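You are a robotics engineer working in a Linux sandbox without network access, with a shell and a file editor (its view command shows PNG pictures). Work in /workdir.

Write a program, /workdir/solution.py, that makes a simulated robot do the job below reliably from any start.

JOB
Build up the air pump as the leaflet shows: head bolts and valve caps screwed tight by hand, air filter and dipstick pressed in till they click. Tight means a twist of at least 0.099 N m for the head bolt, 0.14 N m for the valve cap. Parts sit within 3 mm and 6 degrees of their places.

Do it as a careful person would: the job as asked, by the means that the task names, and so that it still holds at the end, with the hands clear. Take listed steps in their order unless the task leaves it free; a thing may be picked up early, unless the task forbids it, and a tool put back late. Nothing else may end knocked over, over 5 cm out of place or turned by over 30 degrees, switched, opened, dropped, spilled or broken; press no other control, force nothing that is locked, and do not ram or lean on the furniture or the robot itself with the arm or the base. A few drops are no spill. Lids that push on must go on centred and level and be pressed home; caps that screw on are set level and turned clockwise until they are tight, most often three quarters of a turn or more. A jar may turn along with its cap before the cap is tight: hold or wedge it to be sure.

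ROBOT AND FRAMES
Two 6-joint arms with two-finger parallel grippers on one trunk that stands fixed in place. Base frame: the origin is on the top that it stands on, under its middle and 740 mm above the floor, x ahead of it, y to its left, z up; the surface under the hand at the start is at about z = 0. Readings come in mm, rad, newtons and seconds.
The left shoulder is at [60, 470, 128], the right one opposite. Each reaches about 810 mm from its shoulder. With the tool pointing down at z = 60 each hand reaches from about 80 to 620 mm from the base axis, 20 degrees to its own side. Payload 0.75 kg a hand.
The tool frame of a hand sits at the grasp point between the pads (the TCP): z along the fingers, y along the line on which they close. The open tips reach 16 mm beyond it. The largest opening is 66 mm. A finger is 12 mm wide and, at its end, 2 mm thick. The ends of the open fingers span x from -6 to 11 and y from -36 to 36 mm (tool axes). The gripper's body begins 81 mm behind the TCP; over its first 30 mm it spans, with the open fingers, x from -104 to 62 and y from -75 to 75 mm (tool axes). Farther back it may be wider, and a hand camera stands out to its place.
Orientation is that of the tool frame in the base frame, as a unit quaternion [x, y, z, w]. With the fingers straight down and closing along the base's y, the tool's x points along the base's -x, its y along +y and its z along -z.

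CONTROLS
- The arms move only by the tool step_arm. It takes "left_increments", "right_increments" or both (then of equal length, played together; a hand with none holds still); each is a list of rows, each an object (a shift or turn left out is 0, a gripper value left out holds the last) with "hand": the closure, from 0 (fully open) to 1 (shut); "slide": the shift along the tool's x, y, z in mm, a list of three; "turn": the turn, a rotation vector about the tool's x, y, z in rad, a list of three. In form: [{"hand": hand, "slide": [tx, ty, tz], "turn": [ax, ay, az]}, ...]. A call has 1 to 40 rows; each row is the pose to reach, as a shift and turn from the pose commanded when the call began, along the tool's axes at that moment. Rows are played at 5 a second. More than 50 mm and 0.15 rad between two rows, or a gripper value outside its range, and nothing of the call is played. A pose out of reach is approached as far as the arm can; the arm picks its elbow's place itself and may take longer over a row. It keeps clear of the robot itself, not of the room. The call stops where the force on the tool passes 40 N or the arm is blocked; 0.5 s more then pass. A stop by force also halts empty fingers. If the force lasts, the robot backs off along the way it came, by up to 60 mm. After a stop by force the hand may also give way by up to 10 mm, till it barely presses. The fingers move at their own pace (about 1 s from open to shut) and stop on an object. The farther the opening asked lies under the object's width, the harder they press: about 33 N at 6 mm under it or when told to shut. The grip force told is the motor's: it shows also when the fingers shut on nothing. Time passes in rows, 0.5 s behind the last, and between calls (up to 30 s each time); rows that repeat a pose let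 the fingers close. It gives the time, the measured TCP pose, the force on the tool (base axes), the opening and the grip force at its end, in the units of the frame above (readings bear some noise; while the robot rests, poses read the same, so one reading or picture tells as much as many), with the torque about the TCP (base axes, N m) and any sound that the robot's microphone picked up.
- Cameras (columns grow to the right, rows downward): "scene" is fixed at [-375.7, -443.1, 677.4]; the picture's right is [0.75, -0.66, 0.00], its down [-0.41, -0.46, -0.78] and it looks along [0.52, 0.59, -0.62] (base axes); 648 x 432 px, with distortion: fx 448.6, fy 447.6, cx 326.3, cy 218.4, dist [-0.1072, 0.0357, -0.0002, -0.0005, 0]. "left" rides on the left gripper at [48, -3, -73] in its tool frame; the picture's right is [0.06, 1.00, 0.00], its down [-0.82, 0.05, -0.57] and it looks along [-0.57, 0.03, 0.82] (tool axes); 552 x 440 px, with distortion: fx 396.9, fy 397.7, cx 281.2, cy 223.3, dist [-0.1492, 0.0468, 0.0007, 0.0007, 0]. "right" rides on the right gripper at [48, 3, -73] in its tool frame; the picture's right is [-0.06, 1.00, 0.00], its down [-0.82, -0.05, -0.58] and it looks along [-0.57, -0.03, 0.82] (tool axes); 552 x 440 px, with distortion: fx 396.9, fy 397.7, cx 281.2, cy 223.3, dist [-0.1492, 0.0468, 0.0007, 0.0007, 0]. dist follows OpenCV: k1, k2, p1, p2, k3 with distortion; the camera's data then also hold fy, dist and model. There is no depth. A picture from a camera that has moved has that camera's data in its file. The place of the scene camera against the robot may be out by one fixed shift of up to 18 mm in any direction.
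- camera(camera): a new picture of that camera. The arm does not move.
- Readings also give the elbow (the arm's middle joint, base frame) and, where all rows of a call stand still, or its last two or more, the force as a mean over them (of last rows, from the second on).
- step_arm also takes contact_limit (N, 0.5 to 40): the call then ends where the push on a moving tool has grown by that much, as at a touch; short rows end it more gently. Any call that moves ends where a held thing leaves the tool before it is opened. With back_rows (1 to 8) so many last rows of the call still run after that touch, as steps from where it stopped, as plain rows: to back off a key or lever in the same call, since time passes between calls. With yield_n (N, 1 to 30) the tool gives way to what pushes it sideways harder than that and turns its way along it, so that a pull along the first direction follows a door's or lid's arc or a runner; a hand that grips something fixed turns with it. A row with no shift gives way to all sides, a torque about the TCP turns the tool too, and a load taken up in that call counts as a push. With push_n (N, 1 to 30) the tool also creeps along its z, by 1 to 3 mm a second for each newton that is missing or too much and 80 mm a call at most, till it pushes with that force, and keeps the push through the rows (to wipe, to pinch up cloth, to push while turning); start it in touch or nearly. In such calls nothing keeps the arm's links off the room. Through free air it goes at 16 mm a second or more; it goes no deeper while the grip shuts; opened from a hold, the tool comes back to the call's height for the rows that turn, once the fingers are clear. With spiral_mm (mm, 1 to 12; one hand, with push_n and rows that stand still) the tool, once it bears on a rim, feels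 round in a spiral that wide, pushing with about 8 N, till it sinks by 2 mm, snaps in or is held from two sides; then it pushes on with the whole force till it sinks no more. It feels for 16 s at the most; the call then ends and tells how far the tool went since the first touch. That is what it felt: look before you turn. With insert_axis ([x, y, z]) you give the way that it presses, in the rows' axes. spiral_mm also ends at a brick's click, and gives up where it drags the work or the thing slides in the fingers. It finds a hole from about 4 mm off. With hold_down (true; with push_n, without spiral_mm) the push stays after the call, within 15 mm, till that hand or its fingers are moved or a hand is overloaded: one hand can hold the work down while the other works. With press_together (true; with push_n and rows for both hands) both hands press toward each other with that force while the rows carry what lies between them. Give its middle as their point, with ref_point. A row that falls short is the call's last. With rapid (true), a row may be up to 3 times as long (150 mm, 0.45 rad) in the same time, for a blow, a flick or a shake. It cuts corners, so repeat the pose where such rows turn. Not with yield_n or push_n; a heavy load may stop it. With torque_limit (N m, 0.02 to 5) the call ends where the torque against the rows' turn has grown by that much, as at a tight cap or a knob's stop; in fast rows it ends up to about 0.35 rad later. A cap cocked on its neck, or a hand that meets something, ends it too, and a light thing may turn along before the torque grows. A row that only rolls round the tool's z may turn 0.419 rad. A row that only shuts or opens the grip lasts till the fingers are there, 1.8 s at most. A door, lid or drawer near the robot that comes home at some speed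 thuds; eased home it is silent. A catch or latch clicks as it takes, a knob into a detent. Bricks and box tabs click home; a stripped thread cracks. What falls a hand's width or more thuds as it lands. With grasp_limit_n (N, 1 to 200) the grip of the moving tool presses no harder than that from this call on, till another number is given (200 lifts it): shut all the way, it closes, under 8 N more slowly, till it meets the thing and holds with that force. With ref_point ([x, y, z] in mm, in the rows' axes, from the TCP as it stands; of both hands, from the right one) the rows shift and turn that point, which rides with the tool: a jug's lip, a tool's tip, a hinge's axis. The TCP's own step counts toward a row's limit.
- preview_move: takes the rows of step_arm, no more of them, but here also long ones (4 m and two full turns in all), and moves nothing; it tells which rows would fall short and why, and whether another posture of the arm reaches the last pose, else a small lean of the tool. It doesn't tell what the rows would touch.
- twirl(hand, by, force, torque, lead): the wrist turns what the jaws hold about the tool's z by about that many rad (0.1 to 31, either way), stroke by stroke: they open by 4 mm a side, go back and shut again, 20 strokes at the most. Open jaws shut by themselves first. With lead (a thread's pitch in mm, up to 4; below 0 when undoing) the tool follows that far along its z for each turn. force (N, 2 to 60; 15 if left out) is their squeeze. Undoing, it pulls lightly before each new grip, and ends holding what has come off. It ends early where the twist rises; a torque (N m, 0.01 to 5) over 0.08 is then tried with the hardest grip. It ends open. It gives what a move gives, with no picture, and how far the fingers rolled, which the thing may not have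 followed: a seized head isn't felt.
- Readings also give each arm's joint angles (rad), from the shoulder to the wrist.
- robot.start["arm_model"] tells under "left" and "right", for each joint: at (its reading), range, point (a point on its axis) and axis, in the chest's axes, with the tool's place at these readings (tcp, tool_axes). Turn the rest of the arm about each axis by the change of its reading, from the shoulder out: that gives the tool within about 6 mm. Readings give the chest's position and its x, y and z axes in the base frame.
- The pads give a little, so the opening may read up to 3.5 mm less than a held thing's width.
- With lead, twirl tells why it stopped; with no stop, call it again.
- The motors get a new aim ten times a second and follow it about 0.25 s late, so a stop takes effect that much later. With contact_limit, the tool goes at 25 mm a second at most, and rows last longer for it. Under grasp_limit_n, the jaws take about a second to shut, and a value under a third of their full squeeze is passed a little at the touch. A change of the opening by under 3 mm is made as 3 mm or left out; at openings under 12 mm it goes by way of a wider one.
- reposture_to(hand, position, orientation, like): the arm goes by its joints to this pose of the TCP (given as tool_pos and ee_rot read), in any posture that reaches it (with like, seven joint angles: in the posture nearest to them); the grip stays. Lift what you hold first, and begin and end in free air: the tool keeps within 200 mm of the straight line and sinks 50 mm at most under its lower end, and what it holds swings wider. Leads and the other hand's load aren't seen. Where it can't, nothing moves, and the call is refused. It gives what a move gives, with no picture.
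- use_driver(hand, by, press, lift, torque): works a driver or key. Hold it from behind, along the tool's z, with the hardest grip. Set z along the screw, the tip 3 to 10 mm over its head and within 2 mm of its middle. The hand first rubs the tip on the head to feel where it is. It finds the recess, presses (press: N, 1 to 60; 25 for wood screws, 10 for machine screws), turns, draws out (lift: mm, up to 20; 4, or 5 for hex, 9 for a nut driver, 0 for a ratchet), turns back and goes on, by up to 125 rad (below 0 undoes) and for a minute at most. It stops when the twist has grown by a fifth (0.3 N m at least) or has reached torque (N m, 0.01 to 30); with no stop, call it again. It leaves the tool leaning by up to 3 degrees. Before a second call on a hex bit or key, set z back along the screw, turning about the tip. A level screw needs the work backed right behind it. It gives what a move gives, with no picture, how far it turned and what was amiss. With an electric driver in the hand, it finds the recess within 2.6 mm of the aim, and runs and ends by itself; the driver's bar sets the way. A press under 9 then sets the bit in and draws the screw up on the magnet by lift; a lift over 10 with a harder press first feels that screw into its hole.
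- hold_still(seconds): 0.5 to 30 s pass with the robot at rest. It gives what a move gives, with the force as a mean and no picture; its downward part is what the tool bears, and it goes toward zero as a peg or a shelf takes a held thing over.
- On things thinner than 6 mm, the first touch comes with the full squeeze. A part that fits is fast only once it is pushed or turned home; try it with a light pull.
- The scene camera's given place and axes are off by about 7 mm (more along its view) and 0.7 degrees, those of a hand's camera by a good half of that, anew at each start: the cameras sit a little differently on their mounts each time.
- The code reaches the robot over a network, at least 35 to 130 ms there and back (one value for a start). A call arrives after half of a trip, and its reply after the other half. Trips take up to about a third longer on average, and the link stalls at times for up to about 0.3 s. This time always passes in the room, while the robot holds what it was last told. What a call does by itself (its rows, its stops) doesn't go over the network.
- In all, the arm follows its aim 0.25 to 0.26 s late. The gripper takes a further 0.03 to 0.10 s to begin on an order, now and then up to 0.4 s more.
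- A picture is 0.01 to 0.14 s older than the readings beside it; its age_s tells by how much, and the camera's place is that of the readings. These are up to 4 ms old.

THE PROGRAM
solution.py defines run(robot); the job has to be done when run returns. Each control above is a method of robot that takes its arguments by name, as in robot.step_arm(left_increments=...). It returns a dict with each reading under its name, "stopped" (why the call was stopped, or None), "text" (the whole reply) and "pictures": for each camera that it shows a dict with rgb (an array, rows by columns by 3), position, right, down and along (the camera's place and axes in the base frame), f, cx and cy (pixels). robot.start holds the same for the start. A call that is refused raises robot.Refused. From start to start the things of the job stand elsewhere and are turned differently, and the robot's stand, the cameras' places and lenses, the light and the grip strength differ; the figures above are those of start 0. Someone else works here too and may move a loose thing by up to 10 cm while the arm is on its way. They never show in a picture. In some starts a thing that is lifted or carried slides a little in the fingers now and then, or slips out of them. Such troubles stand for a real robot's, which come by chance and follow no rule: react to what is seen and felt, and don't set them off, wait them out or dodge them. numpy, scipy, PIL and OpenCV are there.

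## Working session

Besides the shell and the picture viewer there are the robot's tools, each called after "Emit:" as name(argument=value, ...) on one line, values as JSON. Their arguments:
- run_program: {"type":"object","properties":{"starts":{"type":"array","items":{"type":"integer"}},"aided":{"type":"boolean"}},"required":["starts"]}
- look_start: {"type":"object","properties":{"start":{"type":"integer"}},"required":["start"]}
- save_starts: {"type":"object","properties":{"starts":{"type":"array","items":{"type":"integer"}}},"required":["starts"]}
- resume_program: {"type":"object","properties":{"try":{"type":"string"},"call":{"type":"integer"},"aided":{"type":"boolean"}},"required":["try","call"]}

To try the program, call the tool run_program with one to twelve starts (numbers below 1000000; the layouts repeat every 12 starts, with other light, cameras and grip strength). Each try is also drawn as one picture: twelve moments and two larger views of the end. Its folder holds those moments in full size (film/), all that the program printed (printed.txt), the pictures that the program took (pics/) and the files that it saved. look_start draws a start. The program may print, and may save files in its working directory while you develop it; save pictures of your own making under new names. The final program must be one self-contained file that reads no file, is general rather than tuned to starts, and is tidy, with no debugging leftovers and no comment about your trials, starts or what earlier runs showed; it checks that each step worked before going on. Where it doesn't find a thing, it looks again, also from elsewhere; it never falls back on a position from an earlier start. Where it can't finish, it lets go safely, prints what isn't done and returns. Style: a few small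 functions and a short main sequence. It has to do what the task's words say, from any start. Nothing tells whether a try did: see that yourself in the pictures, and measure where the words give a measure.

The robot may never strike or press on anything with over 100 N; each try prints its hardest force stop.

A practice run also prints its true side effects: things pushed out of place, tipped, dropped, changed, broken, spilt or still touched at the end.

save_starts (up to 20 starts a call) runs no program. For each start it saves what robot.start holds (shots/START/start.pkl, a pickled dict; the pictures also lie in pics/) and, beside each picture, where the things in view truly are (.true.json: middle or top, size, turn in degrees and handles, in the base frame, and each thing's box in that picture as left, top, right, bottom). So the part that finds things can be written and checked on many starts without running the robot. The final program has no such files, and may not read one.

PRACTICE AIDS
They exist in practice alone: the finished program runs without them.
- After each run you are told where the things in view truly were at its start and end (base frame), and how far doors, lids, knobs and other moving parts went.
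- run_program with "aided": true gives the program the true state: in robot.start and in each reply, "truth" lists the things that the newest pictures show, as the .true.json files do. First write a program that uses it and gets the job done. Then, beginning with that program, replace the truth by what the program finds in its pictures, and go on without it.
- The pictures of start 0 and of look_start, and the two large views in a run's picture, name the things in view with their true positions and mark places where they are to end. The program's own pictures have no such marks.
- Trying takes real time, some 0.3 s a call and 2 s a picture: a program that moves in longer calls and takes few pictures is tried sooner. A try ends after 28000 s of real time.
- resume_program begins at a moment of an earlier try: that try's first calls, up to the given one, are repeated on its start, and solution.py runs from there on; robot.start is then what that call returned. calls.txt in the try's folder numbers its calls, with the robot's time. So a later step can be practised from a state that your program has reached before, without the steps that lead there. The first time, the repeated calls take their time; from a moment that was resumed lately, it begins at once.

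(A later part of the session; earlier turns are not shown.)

```bash
cd /workdir; wc -l src/*.py; cat src/a_geometry.py src/b_belief.py
```

```text
  263 src/a_geometry.py
  328 src/b_belief.py
  284 src/c_arm.py
  141 src/d_find.py
  188 src/e_look.py
  287 src/f_handle.py
  190 src/g_job.py
 1681 total
"""Builds up the air pump of the leaflet with two soft arms.

The hand cameras match the edges of the parts' shapes. One Kalman filter
holds the places of all parts together with the errors of both arms and
cameras, so that a held part can be steered against the very hole it goes in.
Lengths are in mm; poses are 4 x 4 matrices.
"""
import collections
import contextlib
import copy
import functools
import itertools

import cv2
import numpy as np
from scipy.spatial import ConvexHull
from scipy.spatial.transform import Rotation

inv, norm = np.linalg.inv, np.linalg.norm
UP = np.array([0., 0., 1.])


class Trouble(Exception):
    """A step did not work out."""


# ---------------------------------------------------------------- geometry

def shift(x=0., y=0., z=0.):
    T = np.eye(4)
    T[:3, 3] = x, y, z
    return T


def twist(d):
    """The pose made of a shift d[:3] and a rotation vector d[3:]."""
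    T = shift(*d[:3])
    T[:3, :3] = cv2.Rodrigues(np.array(d[3:], float))[0]
    return T


def untwist(T):
    return np.r_[T[:3, 3], Rotation.from_matrix(T[:3, :3]).as_rotvec()]


def turn(x=0., y=0., z=0.):
    """A rotation vector in degrees, as a pose."""
    return twist(np.radians([0, 0, 0, x, y, z]))


def carry(T, points):
    return np.asarray(points) @ T[:3, :3].T + T[:3, 3]


def adjoint(T):
    R, p = T[:3, :3], T[:3, 3]
    return np.block([[R, np.cross(p, R.T).T], [np.zeros((3, 3)), R]])


def heading(v):
    return np.degrees(np.arctan2(v[1], v[0]))


def angle(a, b):
    return np.degrees(np.arccos(np.clip(a @ b / norm(a) / norm(b), -1, 1)))


def hand_pose(point, yaw, lean=0., roll=0.):
    """Fingers down, the camera facing yaw; lean swings the fingers that way too."""
    return shift(*point) @ turn(z=yaw) @ turn(y=180 - lean) @ turn(x=roll)


# ------------------------------------------------------------------ shapes
# An edge sample is (point, tangent, radius). With a radius it stands for the
# outline of a cylinder about that line, wherever it is seen from.

def ring(r, z, x=0., y=0., n=24):
    a = (np.arange(n) + .5) * 2 * np.pi / n
    return np.c_[x + r * np.cos(a), y + r * np.sin(a), z + 0 * a, -np.sin(a), np.cos(a), 0 * a, 0 * a]


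def line(a, b, n=8, radius=0.):
    a, b = np.array(a, float), np.array(b, float)
    t = (np.arange(n)[:, None] + .5) / n
    return np.c_[a + (b - a) * t, np.tile((b - a) / norm(b - a), (n, 1)), np.full(n, radius)]


def wall(r, z0, z1, x=0., y=0., n=6):
    return np.vstack([line((x, y, z0), (x, y, z1), n, s * r) for s in (-1, 1)])


def loop(corners, z, n=10, trim=.1):
    p = np.c_[np.array(corners, float), np.full(len(corners), z)]
    return np.vstack([line(a + trim * (b - a), b + trim * (a - b), n) for a, b in zip(p, np.roll(p, -1, 0))])


def carry_edges(T, edges):
    return np.c_[carry(T, edges[:, :3]), edges[:, 3:6] @ T[:3, :3].T, edges[:, 6]]


def rect(x0, x1, y0, y1):
    return [(x0, y0), (x1, y0), (x1, y1), (x0, y1)]


def polygon(r, n=16, x=0., y=0.):
    return [(x + r * np.cos(a), y + r * np.sin(a)) for a in np.arange(n) * 2 * np.pi / n]


def prism(corners, z0, z1):
    return np.array([(x, y, z) for x, y in corners for z in (z0, z1)], float)


def rod(r, z0, z1, x=0., y=0.):
    return prism(polygon(r, 16, x, y), z0, z1)


class Shape:
    """Edges to match, convex lumps that hide things or are in the way, and edges that mark its turn or show from aside only."""

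    def __init__(self, edges, lumps, marks=(), flank=()):
        self.edges, self.marks, self.flank = (np.vstack([np.zeros((0, 7)), *some]) for some in ([*edges, *marks], marks, flank))
        self.lumps = lumps
        hulls = [ConvexHull(v) for v in lumps]
        self.planes = [np.unique(hull.equations.round(4), axis=0) for hull in hulls]
        ribs = [hull.points[list(rib)] for hull in hulls
                for rib in {rib for face in hull.simplices for rib in itertools.combinations(sorted(face), 2)}]
        points = [np.linspace(a, b, int(norm(b - a) / 7) + 2) for a, b in ribs] + [lump.mean(0) for lump in lumps]
        self.cloud = np.unique(np.vstack(points).round(1), axis=0)
        self.low, self.high = self.cloud.min(0), self.cloud.max(0)
        self.middle = (self.low + self.high) / 2
        self.radius = norm(self.cloud - self.middle, axis=1).max()

    def edges_from(self, eye):
        return np.vstack([self.edges, self.flank]) if abs(angle(eye - self.middle, UP) - 90) < 50 else self.edges

    def hides(self, eye, points):
        hidden = np.zeros(len(points), bool)
        for planes in self.planes:
            rate = (points - eye) @ planes[:, :3].T
            t = -(planes[:, :3] @ eye + planes[:, 3] + .3) / np.where(rate == 0, 1e-9, rate)
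            hidden |= np.where(rate < 0, t, 0).max(1).clip(0) < np.where(rate >= 0, t, 1).min(1).clip(max=1)
        return hidden

    def distance(self, points):
        return np.min([(points @ p[:, :3].T + p[:, 3]).max(1) for p in self.planes], axis=0)

    def gap(self, other, T, enough):
        """The room between this shape and another one at T, if it is less than enough."""
        if norm(carry(T, other.middle) - self.middle) < self.radius + other.radius + enough:
            for a, points in ((self, carry(T, other.cloud)), (other, carry(inv(T), self.cloud))):
                points = points[((points > a.low - enough) & (points < a.high + enough)).all(1)]
                enough = a.distance(points).min(initial=enough)
        return enough


DECK, PIN_Z, BARREL_TOP, HEAD_TOP, SEAT_TOP = 58, 82, 108, 128, 136
BOLT_HOLES = [(22, 22), (-22, -22), (-22, 22), (22, -22)]
SEATS = [(0, 48), (0, -48)]
FILLER = (-47, 0, 37)
ALONG_Y = turn(x=-90)


def crankcase_shape():
    eye, pulley = shift(z=PIN_Z) @ ALONG_Y, shift(z=38.2) @ ALONG_Y
    deck, plate = rect(-33, 33, -37, 37), rect(-61.7, 45.4, -61.9, 61.9)
    edges = [ring(3.95, 57, x, y, 14) for x, y in BOLT_HOLES]
    edges += [ring(5.3, 14.5, x, y, 12) for x in (-51.3, 35.3) for y in (-51, 51)]
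    edges += [ring(15.8, 57), loop(deck, DECK, 14), loop(plate, 7, 16, .05),
              ring(11.1, 37.1, -47, n=20), ring(4.8, 37.1, -47, n=12),
              carry_edges(eye, np.vstack([ring(8.4, -5.9, n=16), ring(8.4, 5.9, n=16), wall(8.4, -5, 5, n=3)])),
              carry_edges(pulley, np.vstack([ring(26.8, 47.9, n=28), ring(26.8, 63, n=28)]))]
    lumps = [prism(deck, 0, 56.8), prism(rect(-36, 36, -44, 42), 0, 40), prism(plate, 0, 7), rod(11.1, 0, 37.1, -47),
             carry(eye, rod(8.4, -5.9, 5.9)), prism(rect(-7, 7, -5, 5), 50, 75), carry(pulley, rod(26.8, 47.9, 63))]
    return Shape(edges, lumps)


def piston_shape():
    a = (np.arange(16) + .5) * np.pi / 8
    x, z = 6.3 * np.cos(a), 16.9 + 6.3 * np.sin(a)
    holes = [np.c_[x, s * np.sqrt(18 ** 2 - x * x), z, -np.sin(a), 0 * a, np.cos(a), 0 * a] for s in (-1, 1)]
    rings = [ring(r, z, n=32) for r, z in ((16.8, 34), (18, 32.4), (18, 30), (18, 25.2), (18, .7))]
    return Shape(rings + [wall(18, 1, 32, n=8)], [rod(18, .7, 32.4)], holes)


def barrel_shape():
    side = rect(-28.9, 28.9, -28.9, 28.9)
    edges = [ring(4.25, z, x, y, 14) for x, y in BOLT_HOLES for z in (1, 49)] + [ring(2.8, 1, x, n=14) for x in (-24, 24)]
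    edges += [ring(21.4, 50, n=32), ring(18, 49, n=32), ring(18, 1, n=32), loop(side, 49.9, 12), loop(side, .5, 12)]
    fins = [loop(side, z + 6.2 * k, 4) for z in (8.2, 11.8) for k in range(6)]
    fins += [wall(4, z, z + 6, x, y, 4) for x, y in rect(-24.9, 24.9, -24.9, 24.9) for z in (1, 43.5)]
    return Shape(edges, [prism(side, 1.2, 48.8)], [ring(1.5, 56, x, n=10) for x in (-24, 24)], fins)


def head_shape():
    side = [(29, -29), (29, 29), (8.8, 61.4), (-8.8, 61.4), (-29, 29), (-29, -29), (-8.8, -61.4), (8.8, -61.4)]
    edges = [ring(4.2, 19.2, x, y, 14) for x, y in BOLT_HOLES]
    edges += [ring(r, 28, x, y, 20) for x, y in SEATS for r in (10.1, 7.7)]
    edges += [ring(6.9, 19.8, n=20), loop(side, 19.8, 8), loop(side, .3, 5)]
    collar = np.stack([polygon(7.9, 8), polygon(10.3, 8)], axis=1)
    walls = [prism(np.vstack([collar[k - 1], collar[k]]) + seat, 0, 28) for seat in SEATS for k in range(8)]
    return Shape(edges, [prism(side, 0, 19)] + walls)


def bolt_shape():
    head = polygon(7.5, 6)
    edges = [loop(head, 103.9, 4), loop(head, 83.5, 4), wall(3.5, 2, 83, n=20), ring(3.2, .3, n=12)]
    edges += [line((x, y, 85), (x, y, 103), 5) for x, y in head]
    return Shape(edges, [prism(head, 83.5, 103.9), rod(3.5, 0, 84)])


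def leaflet_shape():
    face = np.array([(0, -210, 0), (0, 210, 0), (134, 210, 265), (134, -210, 265)])
    return Shape([line(a, b, 30) for a, b in zip(face, np.roll(face, -1, 0))],
                 [np.vstack([face, face[:2] + (193, 0, 0)]) * (1, 1.07, 1)])


def finger_shape(opening):
    edges, lumps = [], []
    for s in (-1, 1):
        def at(x, y, z):
            return np.array([x, s * (opening / 2 + y), z])
        front, back, nail = at(8.6, 0, 16), at(-1.3, -.1, 15.7), at(8.6, 1.5, 16)
        heel, knuckle = at(-14.3, 3.5, -20), at(15.7, 17.5, -20)
        edges += [line(.85 * front + .15 * back, .1 * front + .9 * back, 6),
                  line(.94 * back + .06 * heel, 1.2 * heel - .2 * back, 12),
                  line(.9 * nail + .1 * knuckle, .2 * nail + .8 * knuckle, 12)]
        middle = [heel, knuckle, at(15.7, 3.5, -20), at(-14.3, 17.5, -20)]
        lumps += [np.array([front, back, nail, at(-1.3, 1.5, 15.7)] + middle),
                  np.array(middle + [at(x, y, z) for x in (-23, 22) for y in (6, 38) for z in (-42, -70)])]
    return Shape(edges, lumps)


@functools.lru_cache(None)
def gripper_shape(opening):
    body = [prism(rect(-22, 22, -75, 75), -111, -81), prism(rect(20, 62, -10, 10), -100, -70),
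            prism(rect(-104, -25, -22, 22), -165, -100), prism(polygon(33, 8), -240, -100)]
    return Shape([], finger_shape(opening).lumps + body)


SHAPES = {
    'crankcase': crankcase_shape(),
    'piston': piston_shape(),
    'piston pin': Shape([ring(4, z, n=12) for z in (-15, 15)] + [ring(4.87, z, n=16) for z in (-14.2, 14.2)]
                        + [wall(4.87, -14, 14, n=14)], [rod(4.87, -14.3, 14.3)]),
    'barrel': barrel_shape(),
    'head': head_shape(),
    'head bolt': bolt_shape(),
    'valve': Shape([ring(6.35, z, n=28) for z in (0, 14)] + [ring(7.5, z) for z in (1.4, 12.5)] + [wall(7.05, 5, 9, n=3)],
                   [rod(7.5, 11.5, 12.5), rod(7.05, 1, 13), rod(7.5, 1.4, 3)]),
    'valve spring': Shape([ring(7.25, 15), ring(5.4, 15), ring(7.25, .2), ring(5.4, 0), wall(7.1, 0, 14)], [rod(7.25, 0, 14.5)]),
    'valve cap': Shape([ring(r, z, n=32) for r, z in ((13.5, 22), (15, 20), (14.8, 6.3), (14.5, .9), (12.4, 0))]
                       + [wall(15, 7, 19, n=8)], [rod(14.8, 6.5, 20), rod(14.5, .9, 7)]),
    'air filter': Shape([ring(r, z, n=32) for r, z in ((19.9, 60), (21.9, 57.1), (21.9, 55.7), (20.7, 41.4), (21.9, 38.2))]
                        + [wall(8.6, 16, 32)],
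                        [rod(21.9, 55.7, 57.1), rod(20.4, 41, 59), rod(21.9, 38.2, 41), rod(8.6, 0, 38)]),
    'dipstick': Shape([ring(8.15, 43), ring(10.1, 39.4), ring(10.1, 27.7), wall(10.1, 28, 38)],
                      [rod(10.1, 27.7, 39.4), rod(8.5, 39, 42), rod(2, 0, 28)]),
    'mast': Shape([], [rod(46, 0, 52), rod(38, 0, 110), carry(shift(z=100) @ turn(y=-21), prism(polygon(25, 8), 0, 400))]),
    'leaflet': leaflet_shape(),
    'unseen': Shape([], [np.array([(x, y, z) for x, z in ((0, 0), (134, 270), (200, 0)) for y in (-310, 310)])]),
    'rack': Shape([], [prism(rect(-16, 16, -22, 22), 0, 28)]),
    'cradle': Shape([], [prism(rect(-12, 12, -7, 7), 0, 15.5), prism(rect(-9, 9, -7, 7), 0, 18.5)]),
}


# ------------------------------------------------------------------ belief

class Belief:
    """A Kalman filter over a tree of frames; each frame has six error terms."""

    def __init__(self):
        self.frames, self.cov = [], np.zeros((0, 0))

    def add(self, frame):
        self.frames.append(frame)
        self.cov = np.pad(self.cov, (0, 6))
        return slice(len(self.cov) - 6, len(self.cov))

    def accept(self, change, cov):
        for frame in self.frames:
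            frame.correct(change[frame.slot])
        self.cov = (cov + cov.T) / 2


def spread(mm, degrees):
    return np.r_[np.broadcast_to(mm, 3), np.radians(np.broadcast_to(degrees, 3))]


def level_spread(T, mm, degrees):
    """The same for a thing at T that can only slide and turn on a level top."""
    return np.sqrt(spread((mm, mm, .1), (.05, .05, degrees)) ** 2 @ np.kron(np.eye(2), T[:3, :3] ** 2))


class Frame:
    """An uncertain pose on a parent frame, or on the bench; it may have a shape."""

    def __init__(self, belief, parent=None, pose=np.eye(4), sigma=np.zeros(6), name=None):
        self.belief, self.slot = belief, belief.add(self)
        self.name, self.shape = name, SHAPES.get(name)
        self.put(parent, pose, sigma)

    def put(self, parent, pose, sigma):
        self.parent, self.local = parent, pose
        self.fade(0, sigma)

    def fade(self, keep, sigma):
        """Keeps a share of what is known about this frame, and fills up with sigma."""
        cov = self.belief.cov
        cov[self.slot] *= keep
        cov[:, self.slot] *= keep
        self.loosen(np.sqrt(1 - keep ** 2) * sigma)

    def loosen(self, sigma):
        self.belief.cov[self.slot, self.slot] += np.diag(sigma ** 2)

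    def correct(self, change):
        if change.any():
            self.local = self.local @ twist(change)

    def link(self, base, change):
        T = base @ self.local @ twist(change)
        return T, adjoint(T)

    def locate(self, change):
        """The pose under a change of the errors, and its rates by all the errors."""
        base, rates = self.parent.locate(change) if self.parent else (np.eye(4), np.zeros((6, len(change))))
        T, rates[:, self.slot] = self.link(base, change[self.slot])
        return T, rates

    @property
    def pose(self):
        return (self.parent.pose if self.parent else np.eye(4)) @ self.local


def middle(thing):
    return carry(thing.pose, thing.shape.middle)


class Joints(Frame):
    """The six joints of an arm; their errors are offsets of the angles read."""
    USED = [0, 1, 3, 4, 5, 6]

    def __init__(self, belief, base, model, tcp):
        self.rest, self.limits = np.array(model['at'])[self.USED], np.array(model['range'])[self.USED]
        self.points = np.array(model['point'])[self.USED] + np.subtract(tcp, model['tcp'])
        self.axes = np.array(model['axis'])[self.USED]
        self.axes /= norm(self.axes, axis=1, keepdims=True)
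        self.end = shift(*tcp)
        self.end[:3, :3] = Rotation.from_matrix(np.transpose(model['tool_axes'])).as_matrix()
        self.read, self.offsets = self.rest.copy(), np.zeros(6)
        super().__init__(belief, base, self.end, np.radians([.7, .7, .7, 2.5, 2, 3.5]))

    def forward(self, q):
        T, rates = np.eye(4), np.zeros((6, 6))
        for j, (point, axis) in enumerate(zip(self.points, self.axes)):
            rates[3:, j], rates[:3, j] = T[:3, :3] @ axis, carry(T, point)
            step = twist(np.r_[0, 0, 0, axis * (q[j] - self.rest[j])])
            step[:3, 3] = point - step[:3, :3] @ point
            T = T @ step
        rates[:3] = np.cross(rates[:3].T, rates[3:].T).T
        return T @ self.end, rates

    def inverse(self, T, q):
        """The angles near q that give the pose, or None."""
        for _ in range(40):
            now, rates = self.forward(q)
            step = np.linalg.lstsq(rates, adjoint(now) @ untwist(inv(now) @ T), rcond=None)[0]
            q = q + step / max(1, np.abs(step).max() / .4)
            if np.abs(step).max() < 1e-5:
                return q
        return None

    def correct(self, change):
        self.offsets = self.offsets + change
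        self.local = self.forward(self.read + self.offsets)[0]

    def link(self, base, change):
        T, rates = self.forward(self.read + self.offsets + change)
        return base @ T, adjoint(base) @ rates


# ---------------------------------------------------------------- pictures

class Picture:
    """A camera picture with its lens and its colour gradients."""
    BINS = 12

    def __init__(self, data):
        self.rgb = data['rgb']
        self.size = np.array(self.rgb.shape[1::-1])
        self.focus = np.array([data['f'], data.get('fy', data['f'])])
        self.centre = np.array([data['cx'], data['cy']])
        self.dist = np.array(data.get('dist', np.zeros(5)), float)
        self.read_pose = shift(*data['position'])
        self.read_pose[:3, :3] = Rotation.from_matrix(np.c_[data['right'], data['down'], data['along']]).as_matrix()
        r, g, b = cv2.split(16 * np.sqrt(self.rgb.astype(np.float32) + 8))
        tones = cv2.GaussianBlur(cv2.merge([(r + g + b) / 3, 1.5 * (r - g), .6 * (r + g - 2 * b)]), (0, 0), .8)
        self.gx, self.gy = cv2.Sobel(tones, -1, 1, 0) / 8, cv2.Sobel(tones, -1, 0, 1) / 8

    def project(self, points):
        k, x = self.dist, points[:, :2] / points[:, 2:].clip(1)
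        r2 = (x ** 2).sum(1, keepdims=True).clip(max=2)
        bent = x * (1 + k[0] * r2 + k[1] * r2 ** 2) + 2 * x.prod(1, keepdims=True) * k[2:4] + (r2 + 2 * x ** 2) * k[3:1:-1]
        return bent * self.focus + self.centre

    def rays(self, pixels):
        x = (np.reshape(pixels, (-1, 1, 2)) - self.centre) / self.focus
        x = cv2.undistortPoints(x, np.eye(3), self.dist).reshape(-1, 2)
        return np.c_[x, np.ones(len(x))] / np.hypot(1, norm(x, axis=1, keepdims=True))

    def inside(self, points, pixels, margin=4):
        return (points[:, 2] > 20) & (pixels > margin).all(1) & (pixels < self.size - 1 - margin).all(1)

    def outline(self, edges):
        """Edges in the camera's frame as points in space, pixels and pixel normals."""
        points, tangent, radius = edges[:, :3], edges[:, 3:6], edges[:, 6:]
        side = np.cross(tangent, points)
        reach = norm(side, axis=1, keepdims=True) + 1e-9
        k = (radius / reach).clip(-.99, .99)
        points = points + radius * (side * np.sqrt(1 - k * k) + np.cross(tangent, side) * k) / reach
        pixels = self.project(points)
        along = self.project(points + .1 * tangent) - pixels
        return points, pixels, along[:, ::-1] * [1, -1] / (norm(along, axis=1, keepdims=True) + 1e-9)

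    def edges_near(self, pixels, normals, reach):
        """How far along each normal the likeliest edge lies, and how clear it is (0 to 1)."""
        s = np.arange(-reach - .5, reach + .6, .5)
        nx, ny = normals[:, :1, None], normals[:, 1:, None]
        gx = gy = 0
        for aside in (-1, 0, 1):
            at = (pixels + aside * normals[:, ::-1] * [1, -1])[:, None] + s[:, None] * normals[:, None]
            gx = gx + cv2.remap(self.gx, at.astype(np.float32), None, cv2.INTER_LINEAR) / 3
            gy = gy + cv2.remap(self.gy, at.astype(np.float32), None, cv2.INTER_LINEAR) / 3
        across = norm(gx * nx + gy * ny, axis=2)
        clean = (across - norm(gx * ny - gy * nx, axis=2)).clip(0)[:, 1:-1]
        clean *= (across[:, 1:-1] >= across[:, :-2]) & (across[:, 1:-1] > across[:, 2:])
        i, j = np.arange(len(pixels)), (np.sqrt(clean) * np.exp(-1.4 * (s[1:-1] / reach) ** 2)).argmax(1)
        a, b, c = across[i, j], across[i, j + 1], across[i, j + 2]
        offset = s[j + 1] + .25 * ((a - c) / (a - 2 * b + c).clip(max=-1e-6)).clip(-1, 1)
        return offset, clean[i, j] ** 2 / (clean[i, j] ** 2 + 2.5 ** 2)

    def edge_maps(self):
        """For each direction, how clear an edge passes close by each pixel (0 to 255)."""
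        g = [norm(self.gx * float(np.cos(a)) + self.gy * float(np.sin(a)), axis=2)
             for a in np.arange(self.BINS) * np.pi / self.BINS]
        clean = [(g[k] - g[k - self.BINS // 2]).clip(0) for k in range(self.BINS)]
        return [cv2.GaussianBlur(cv2.dilate(np.uint8(255 * c / (c + 4)), np.ones((3, 3))), (0, 0), 1.2) for c in clean]

    def colours(self, pixels):
        return cv2.remap(self.rgb, pixels[:, None].astype(np.float32), None, cv2.INTER_LINEAR)[:, 0].T.astype(float)

    def green(self, pixels):
        """Whether there is much green among these pixels."""
        r, g, b = self.colours(pixels)
        return np.mean(g > 1.1 * np.maximum(r, b) + 5) > .15

    def yellowness(self, pixels):
        r, _, b = np.median(self.colours(pixels), axis=1)
        return (r - b) / (r + b + 20)

    def slide(self, pixels, normals, reach):
        """The match of an outline for each shift of up to reach pixels."""
        score = np.zeros((2 * reach + 1, 2 * reach + 1), np.int32)
        bins = np.round(np.arctan2(normals[:, 1], normals[:, 0]) / np.pi * self.BINS).astype(int) % self.BINS
        for k, (u, v) in zip(bins, pixels.round().astype(int) - reach):
            patch = self.edge_maps[k][max(v, 0):max(v + 2 * reach + 1, 0), max(u, 0):max(u + 2 * reach + 1, 0)]
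            score[max(-v, 0):, max(-u, 0):][:patch.shape[0], :patch.shape[1]] += patch - np.int16([38])
        return np.float32(score / len(pixels) + 38) / 255


class View:
    """A picture just taken by a camera frame, with the things that may show in it."""

    def __init__(self, picture, camera, things):
        self.picture, self.camera, self.things, self.belief = picture, camera, things, camera.belief

    def relative(self, thing, change):
        """The thing's pose in the camera's frame, and its rates there."""
        (eye, eye_rates), (T, rates) = self.camera.locate(change), thing.locate(change)
        return inv(eye) @ T, adjoint(inv(eye)) @ (rates - eye_rates)

    def seen(self, thing, T, points, pixels):
        """Which points of a thing at T are in the picture and hidden by nothing."""
        ok = self.picture.inside(points, pixels)
        to_camera = inv(self.camera.pose)
        for other in [thing] + [t for t in self.things if t is not thing]:
            place = T if other is thing else to_camera @ other.pose
            middle = carry(place, other.shape.middle)
            t = (points @ middle / (points ** 2).sum(1)).clip(0, 1)
            near = ok & (norm(points * t[:, None] - middle, axis=1) < other.shape.radius)
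            if near.any():
                ok[near] = ~other.shape.hides(inv(place)[:3, 3], carry(inv(place), points[near]))
        return ok

    def shown(self, thing, T, edges=None):
        """The edges that show, with their points, pixels and normals; those that fall together count once."""
        edges = thing.shape.edges_from(inv(T)[:3, 3]) if edges is None else edges
        points, pixels, normals = self.picture.outline(carry_edges(T, edges))
        ok = np.flatnonzero(self.seen(thing, T, points, pixels))
        ok = np.sort(ok[np.unique(pixels[ok] // 3 @ (1, 1000), return_index=True)[1]])
        return edges[ok], points[ok], pixels[ok], normals[ok]

    def shows(self, thing):
        """Whether the picture holds most of the side of the thing that faces the camera."""
        T = inv(self.camera.pose) @ thing.pose
        points, pixels, _ = self.picture.outline(carry_edges(T, thing.shape.edges))
        in_front = ~thing.shape.hides(inv(T)[:3, 3], carry(inv(T), points))
        return self.seen(thing, T, points, pixels).sum() > .7 * in_front.sum()

    def clarity(self, thing, T):
        """How clearly the thing's marks show where they would be if it stood at T (0 to 1)."""
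        _, _, pixels, normals = self.shown(thing, inv(self.camera.pose) @ T, thing.shape.marks)
        if len(pixels) < 10:
            return 0.
        offset, clear = self.picture.edges_near(pixels, normals, 3)
        return np.mean(clear * np.exp(-(offset / 2) ** 2))

    def pixel_rates(self, points, pixels):
        rates = np.stack([self.picture.project(points + .01 * e) - pixels for e in np.eye(3)], axis=2) / .01
        return np.concatenate([rates, np.cross(points[:, None], rates)], axis=2)

    def solve(self, thing, change, edges, goals, weights, scale, rounds):
        """The change of the errors that brings these edges onto their goals."""
        cov = self.belief.cov
        for _ in range(rounds):
            T, rates = self.relative(thing, change)
            points, pixels, normals = self.picture.outline(carry_edges(T, edges))
            J = np.einsum('ni,nij->nj', normals, self.pixel_rates(points, pixels))
            miss = ((goals - pixels) * normals).sum(1)
            w = weights / (1 + (miss / scale) ** 2) ** 2 / max(1.5, scale) ** 2
            H = J.T @ (w[:, None] * J)
            gain = cov @ rates.T @ inv(np.eye(6) + H @ rates @ cov @ rates.T)
            change = gain @ (J.T @ (w * miss) + H @ rates @ change)
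        return change, cov - gain @ H @ rates @ cov

    def starts(self, thing, count):
        """Changes of the errors to begin a fit from, after a search as wide as the doubt."""
        zero = np.zeros(len(self.belief.cov))
        T, rates = self.relative(thing, zero)
        edges, points, pixels, _ = self.shown(thing, T)
        if len(edges) < 12:
            return []
        doubt, J = rates @ self.belief.cov @ rates.T, self.pixel_rates(points, pixels)
        width = np.sqrt(np.einsum('nij,jk,nik->n', J, doubt, J).mean())
        if width < 1.5:
            return [zero]
        drift = J.mean(0) @ doubt @ J.mean(0).T + np.eye(2)
        bend = np.sqrt(np.einsum('nij,jk,nik->n', J - J.mean(0), doubt, J - J.mean(0)).mean())
        reach = int(min(3.5 * np.sqrt(drift.diagonal().max()) + 2, 120))
        grid = np.stack(np.meshgrid(*[np.arange(-reach, reach + 1)] * 2), axis=2)
        penalty = .006 * np.einsum('uvi,ij,uvj->uv', grid, inv(drift), grid)
        edges, found = edges[::len(edges) // 130 + 1], []
        centre = self.picture.outline(carry_edges(T, edges))[1].mean(0)
        draws = np.random.default_rng(0).multivariate_normal(np.zeros(6), doubt, int(min(4 * bend ** 2, 150)) + 1,
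                                                             check_valid='ignore')
        for draw in np.vstack([np.zeros(6), 1.2 * draws]):
            _, pixels, normals = self.picture.outline(carry_edges(twist(draw) @ T, edges))
            pixels += centre - pixels.mean(0)
            score = self.picture.slide(pixels, normals, reach) - penalty
            found.append((score.max(), pixels + grid.reshape(-1, 2)[score.argmax()]))
        found.sort(key=lambda f: -f[0])
        return [self.solve(thing, zero, edges, goals, np.full(len(edges), 1e4), 300, 4)[0] for _, goals in found[:count]]

    def refine(self, thing, change):
        """Fits the thing's edges; gives the match (0 to 1), the change and its covariance."""
        for reach in (6, 4, 3, 2, 2):
            edges, _, pixels, normals = self.shown(thing, self.relative(thing, change)[0])
            if len(edges) < 12:
                return 0., change, None
            offset, clear = self.picture.edges_near(pixels, normals, reach)
            change, cov = self.solve(thing, change, edges, pixels + offset[:, None] * normals, clear, reach / 2, 2)
        return float(np.mean(clear * np.exp(-(offset / 1.3) ** 2))), change, cov

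    def fit(self, thing, count=3):
        fits = [self.refine(thing, change) for change in self.starts(thing, count)]
        return max(fits, key=lambda f: f[0], default=(0., None, None))

    def track(self, thing, least=.4, jump=None):
        """Takes the thing's fit into the belief if it matches; it may have jumped by (frame, sigma)."""
        match, change, cov = self.fit(thing)
        if jump:
            before = self.belief.cov.copy()
            jump[0].loosen(jump[1])
            far = self.fit(thing, 6)
            self.belief.cov = before
            if far[0] > match + .05:
                match, change, cov = far
        if match >= least:
            self.belief.accept(change, cov)
        return match >= least
```

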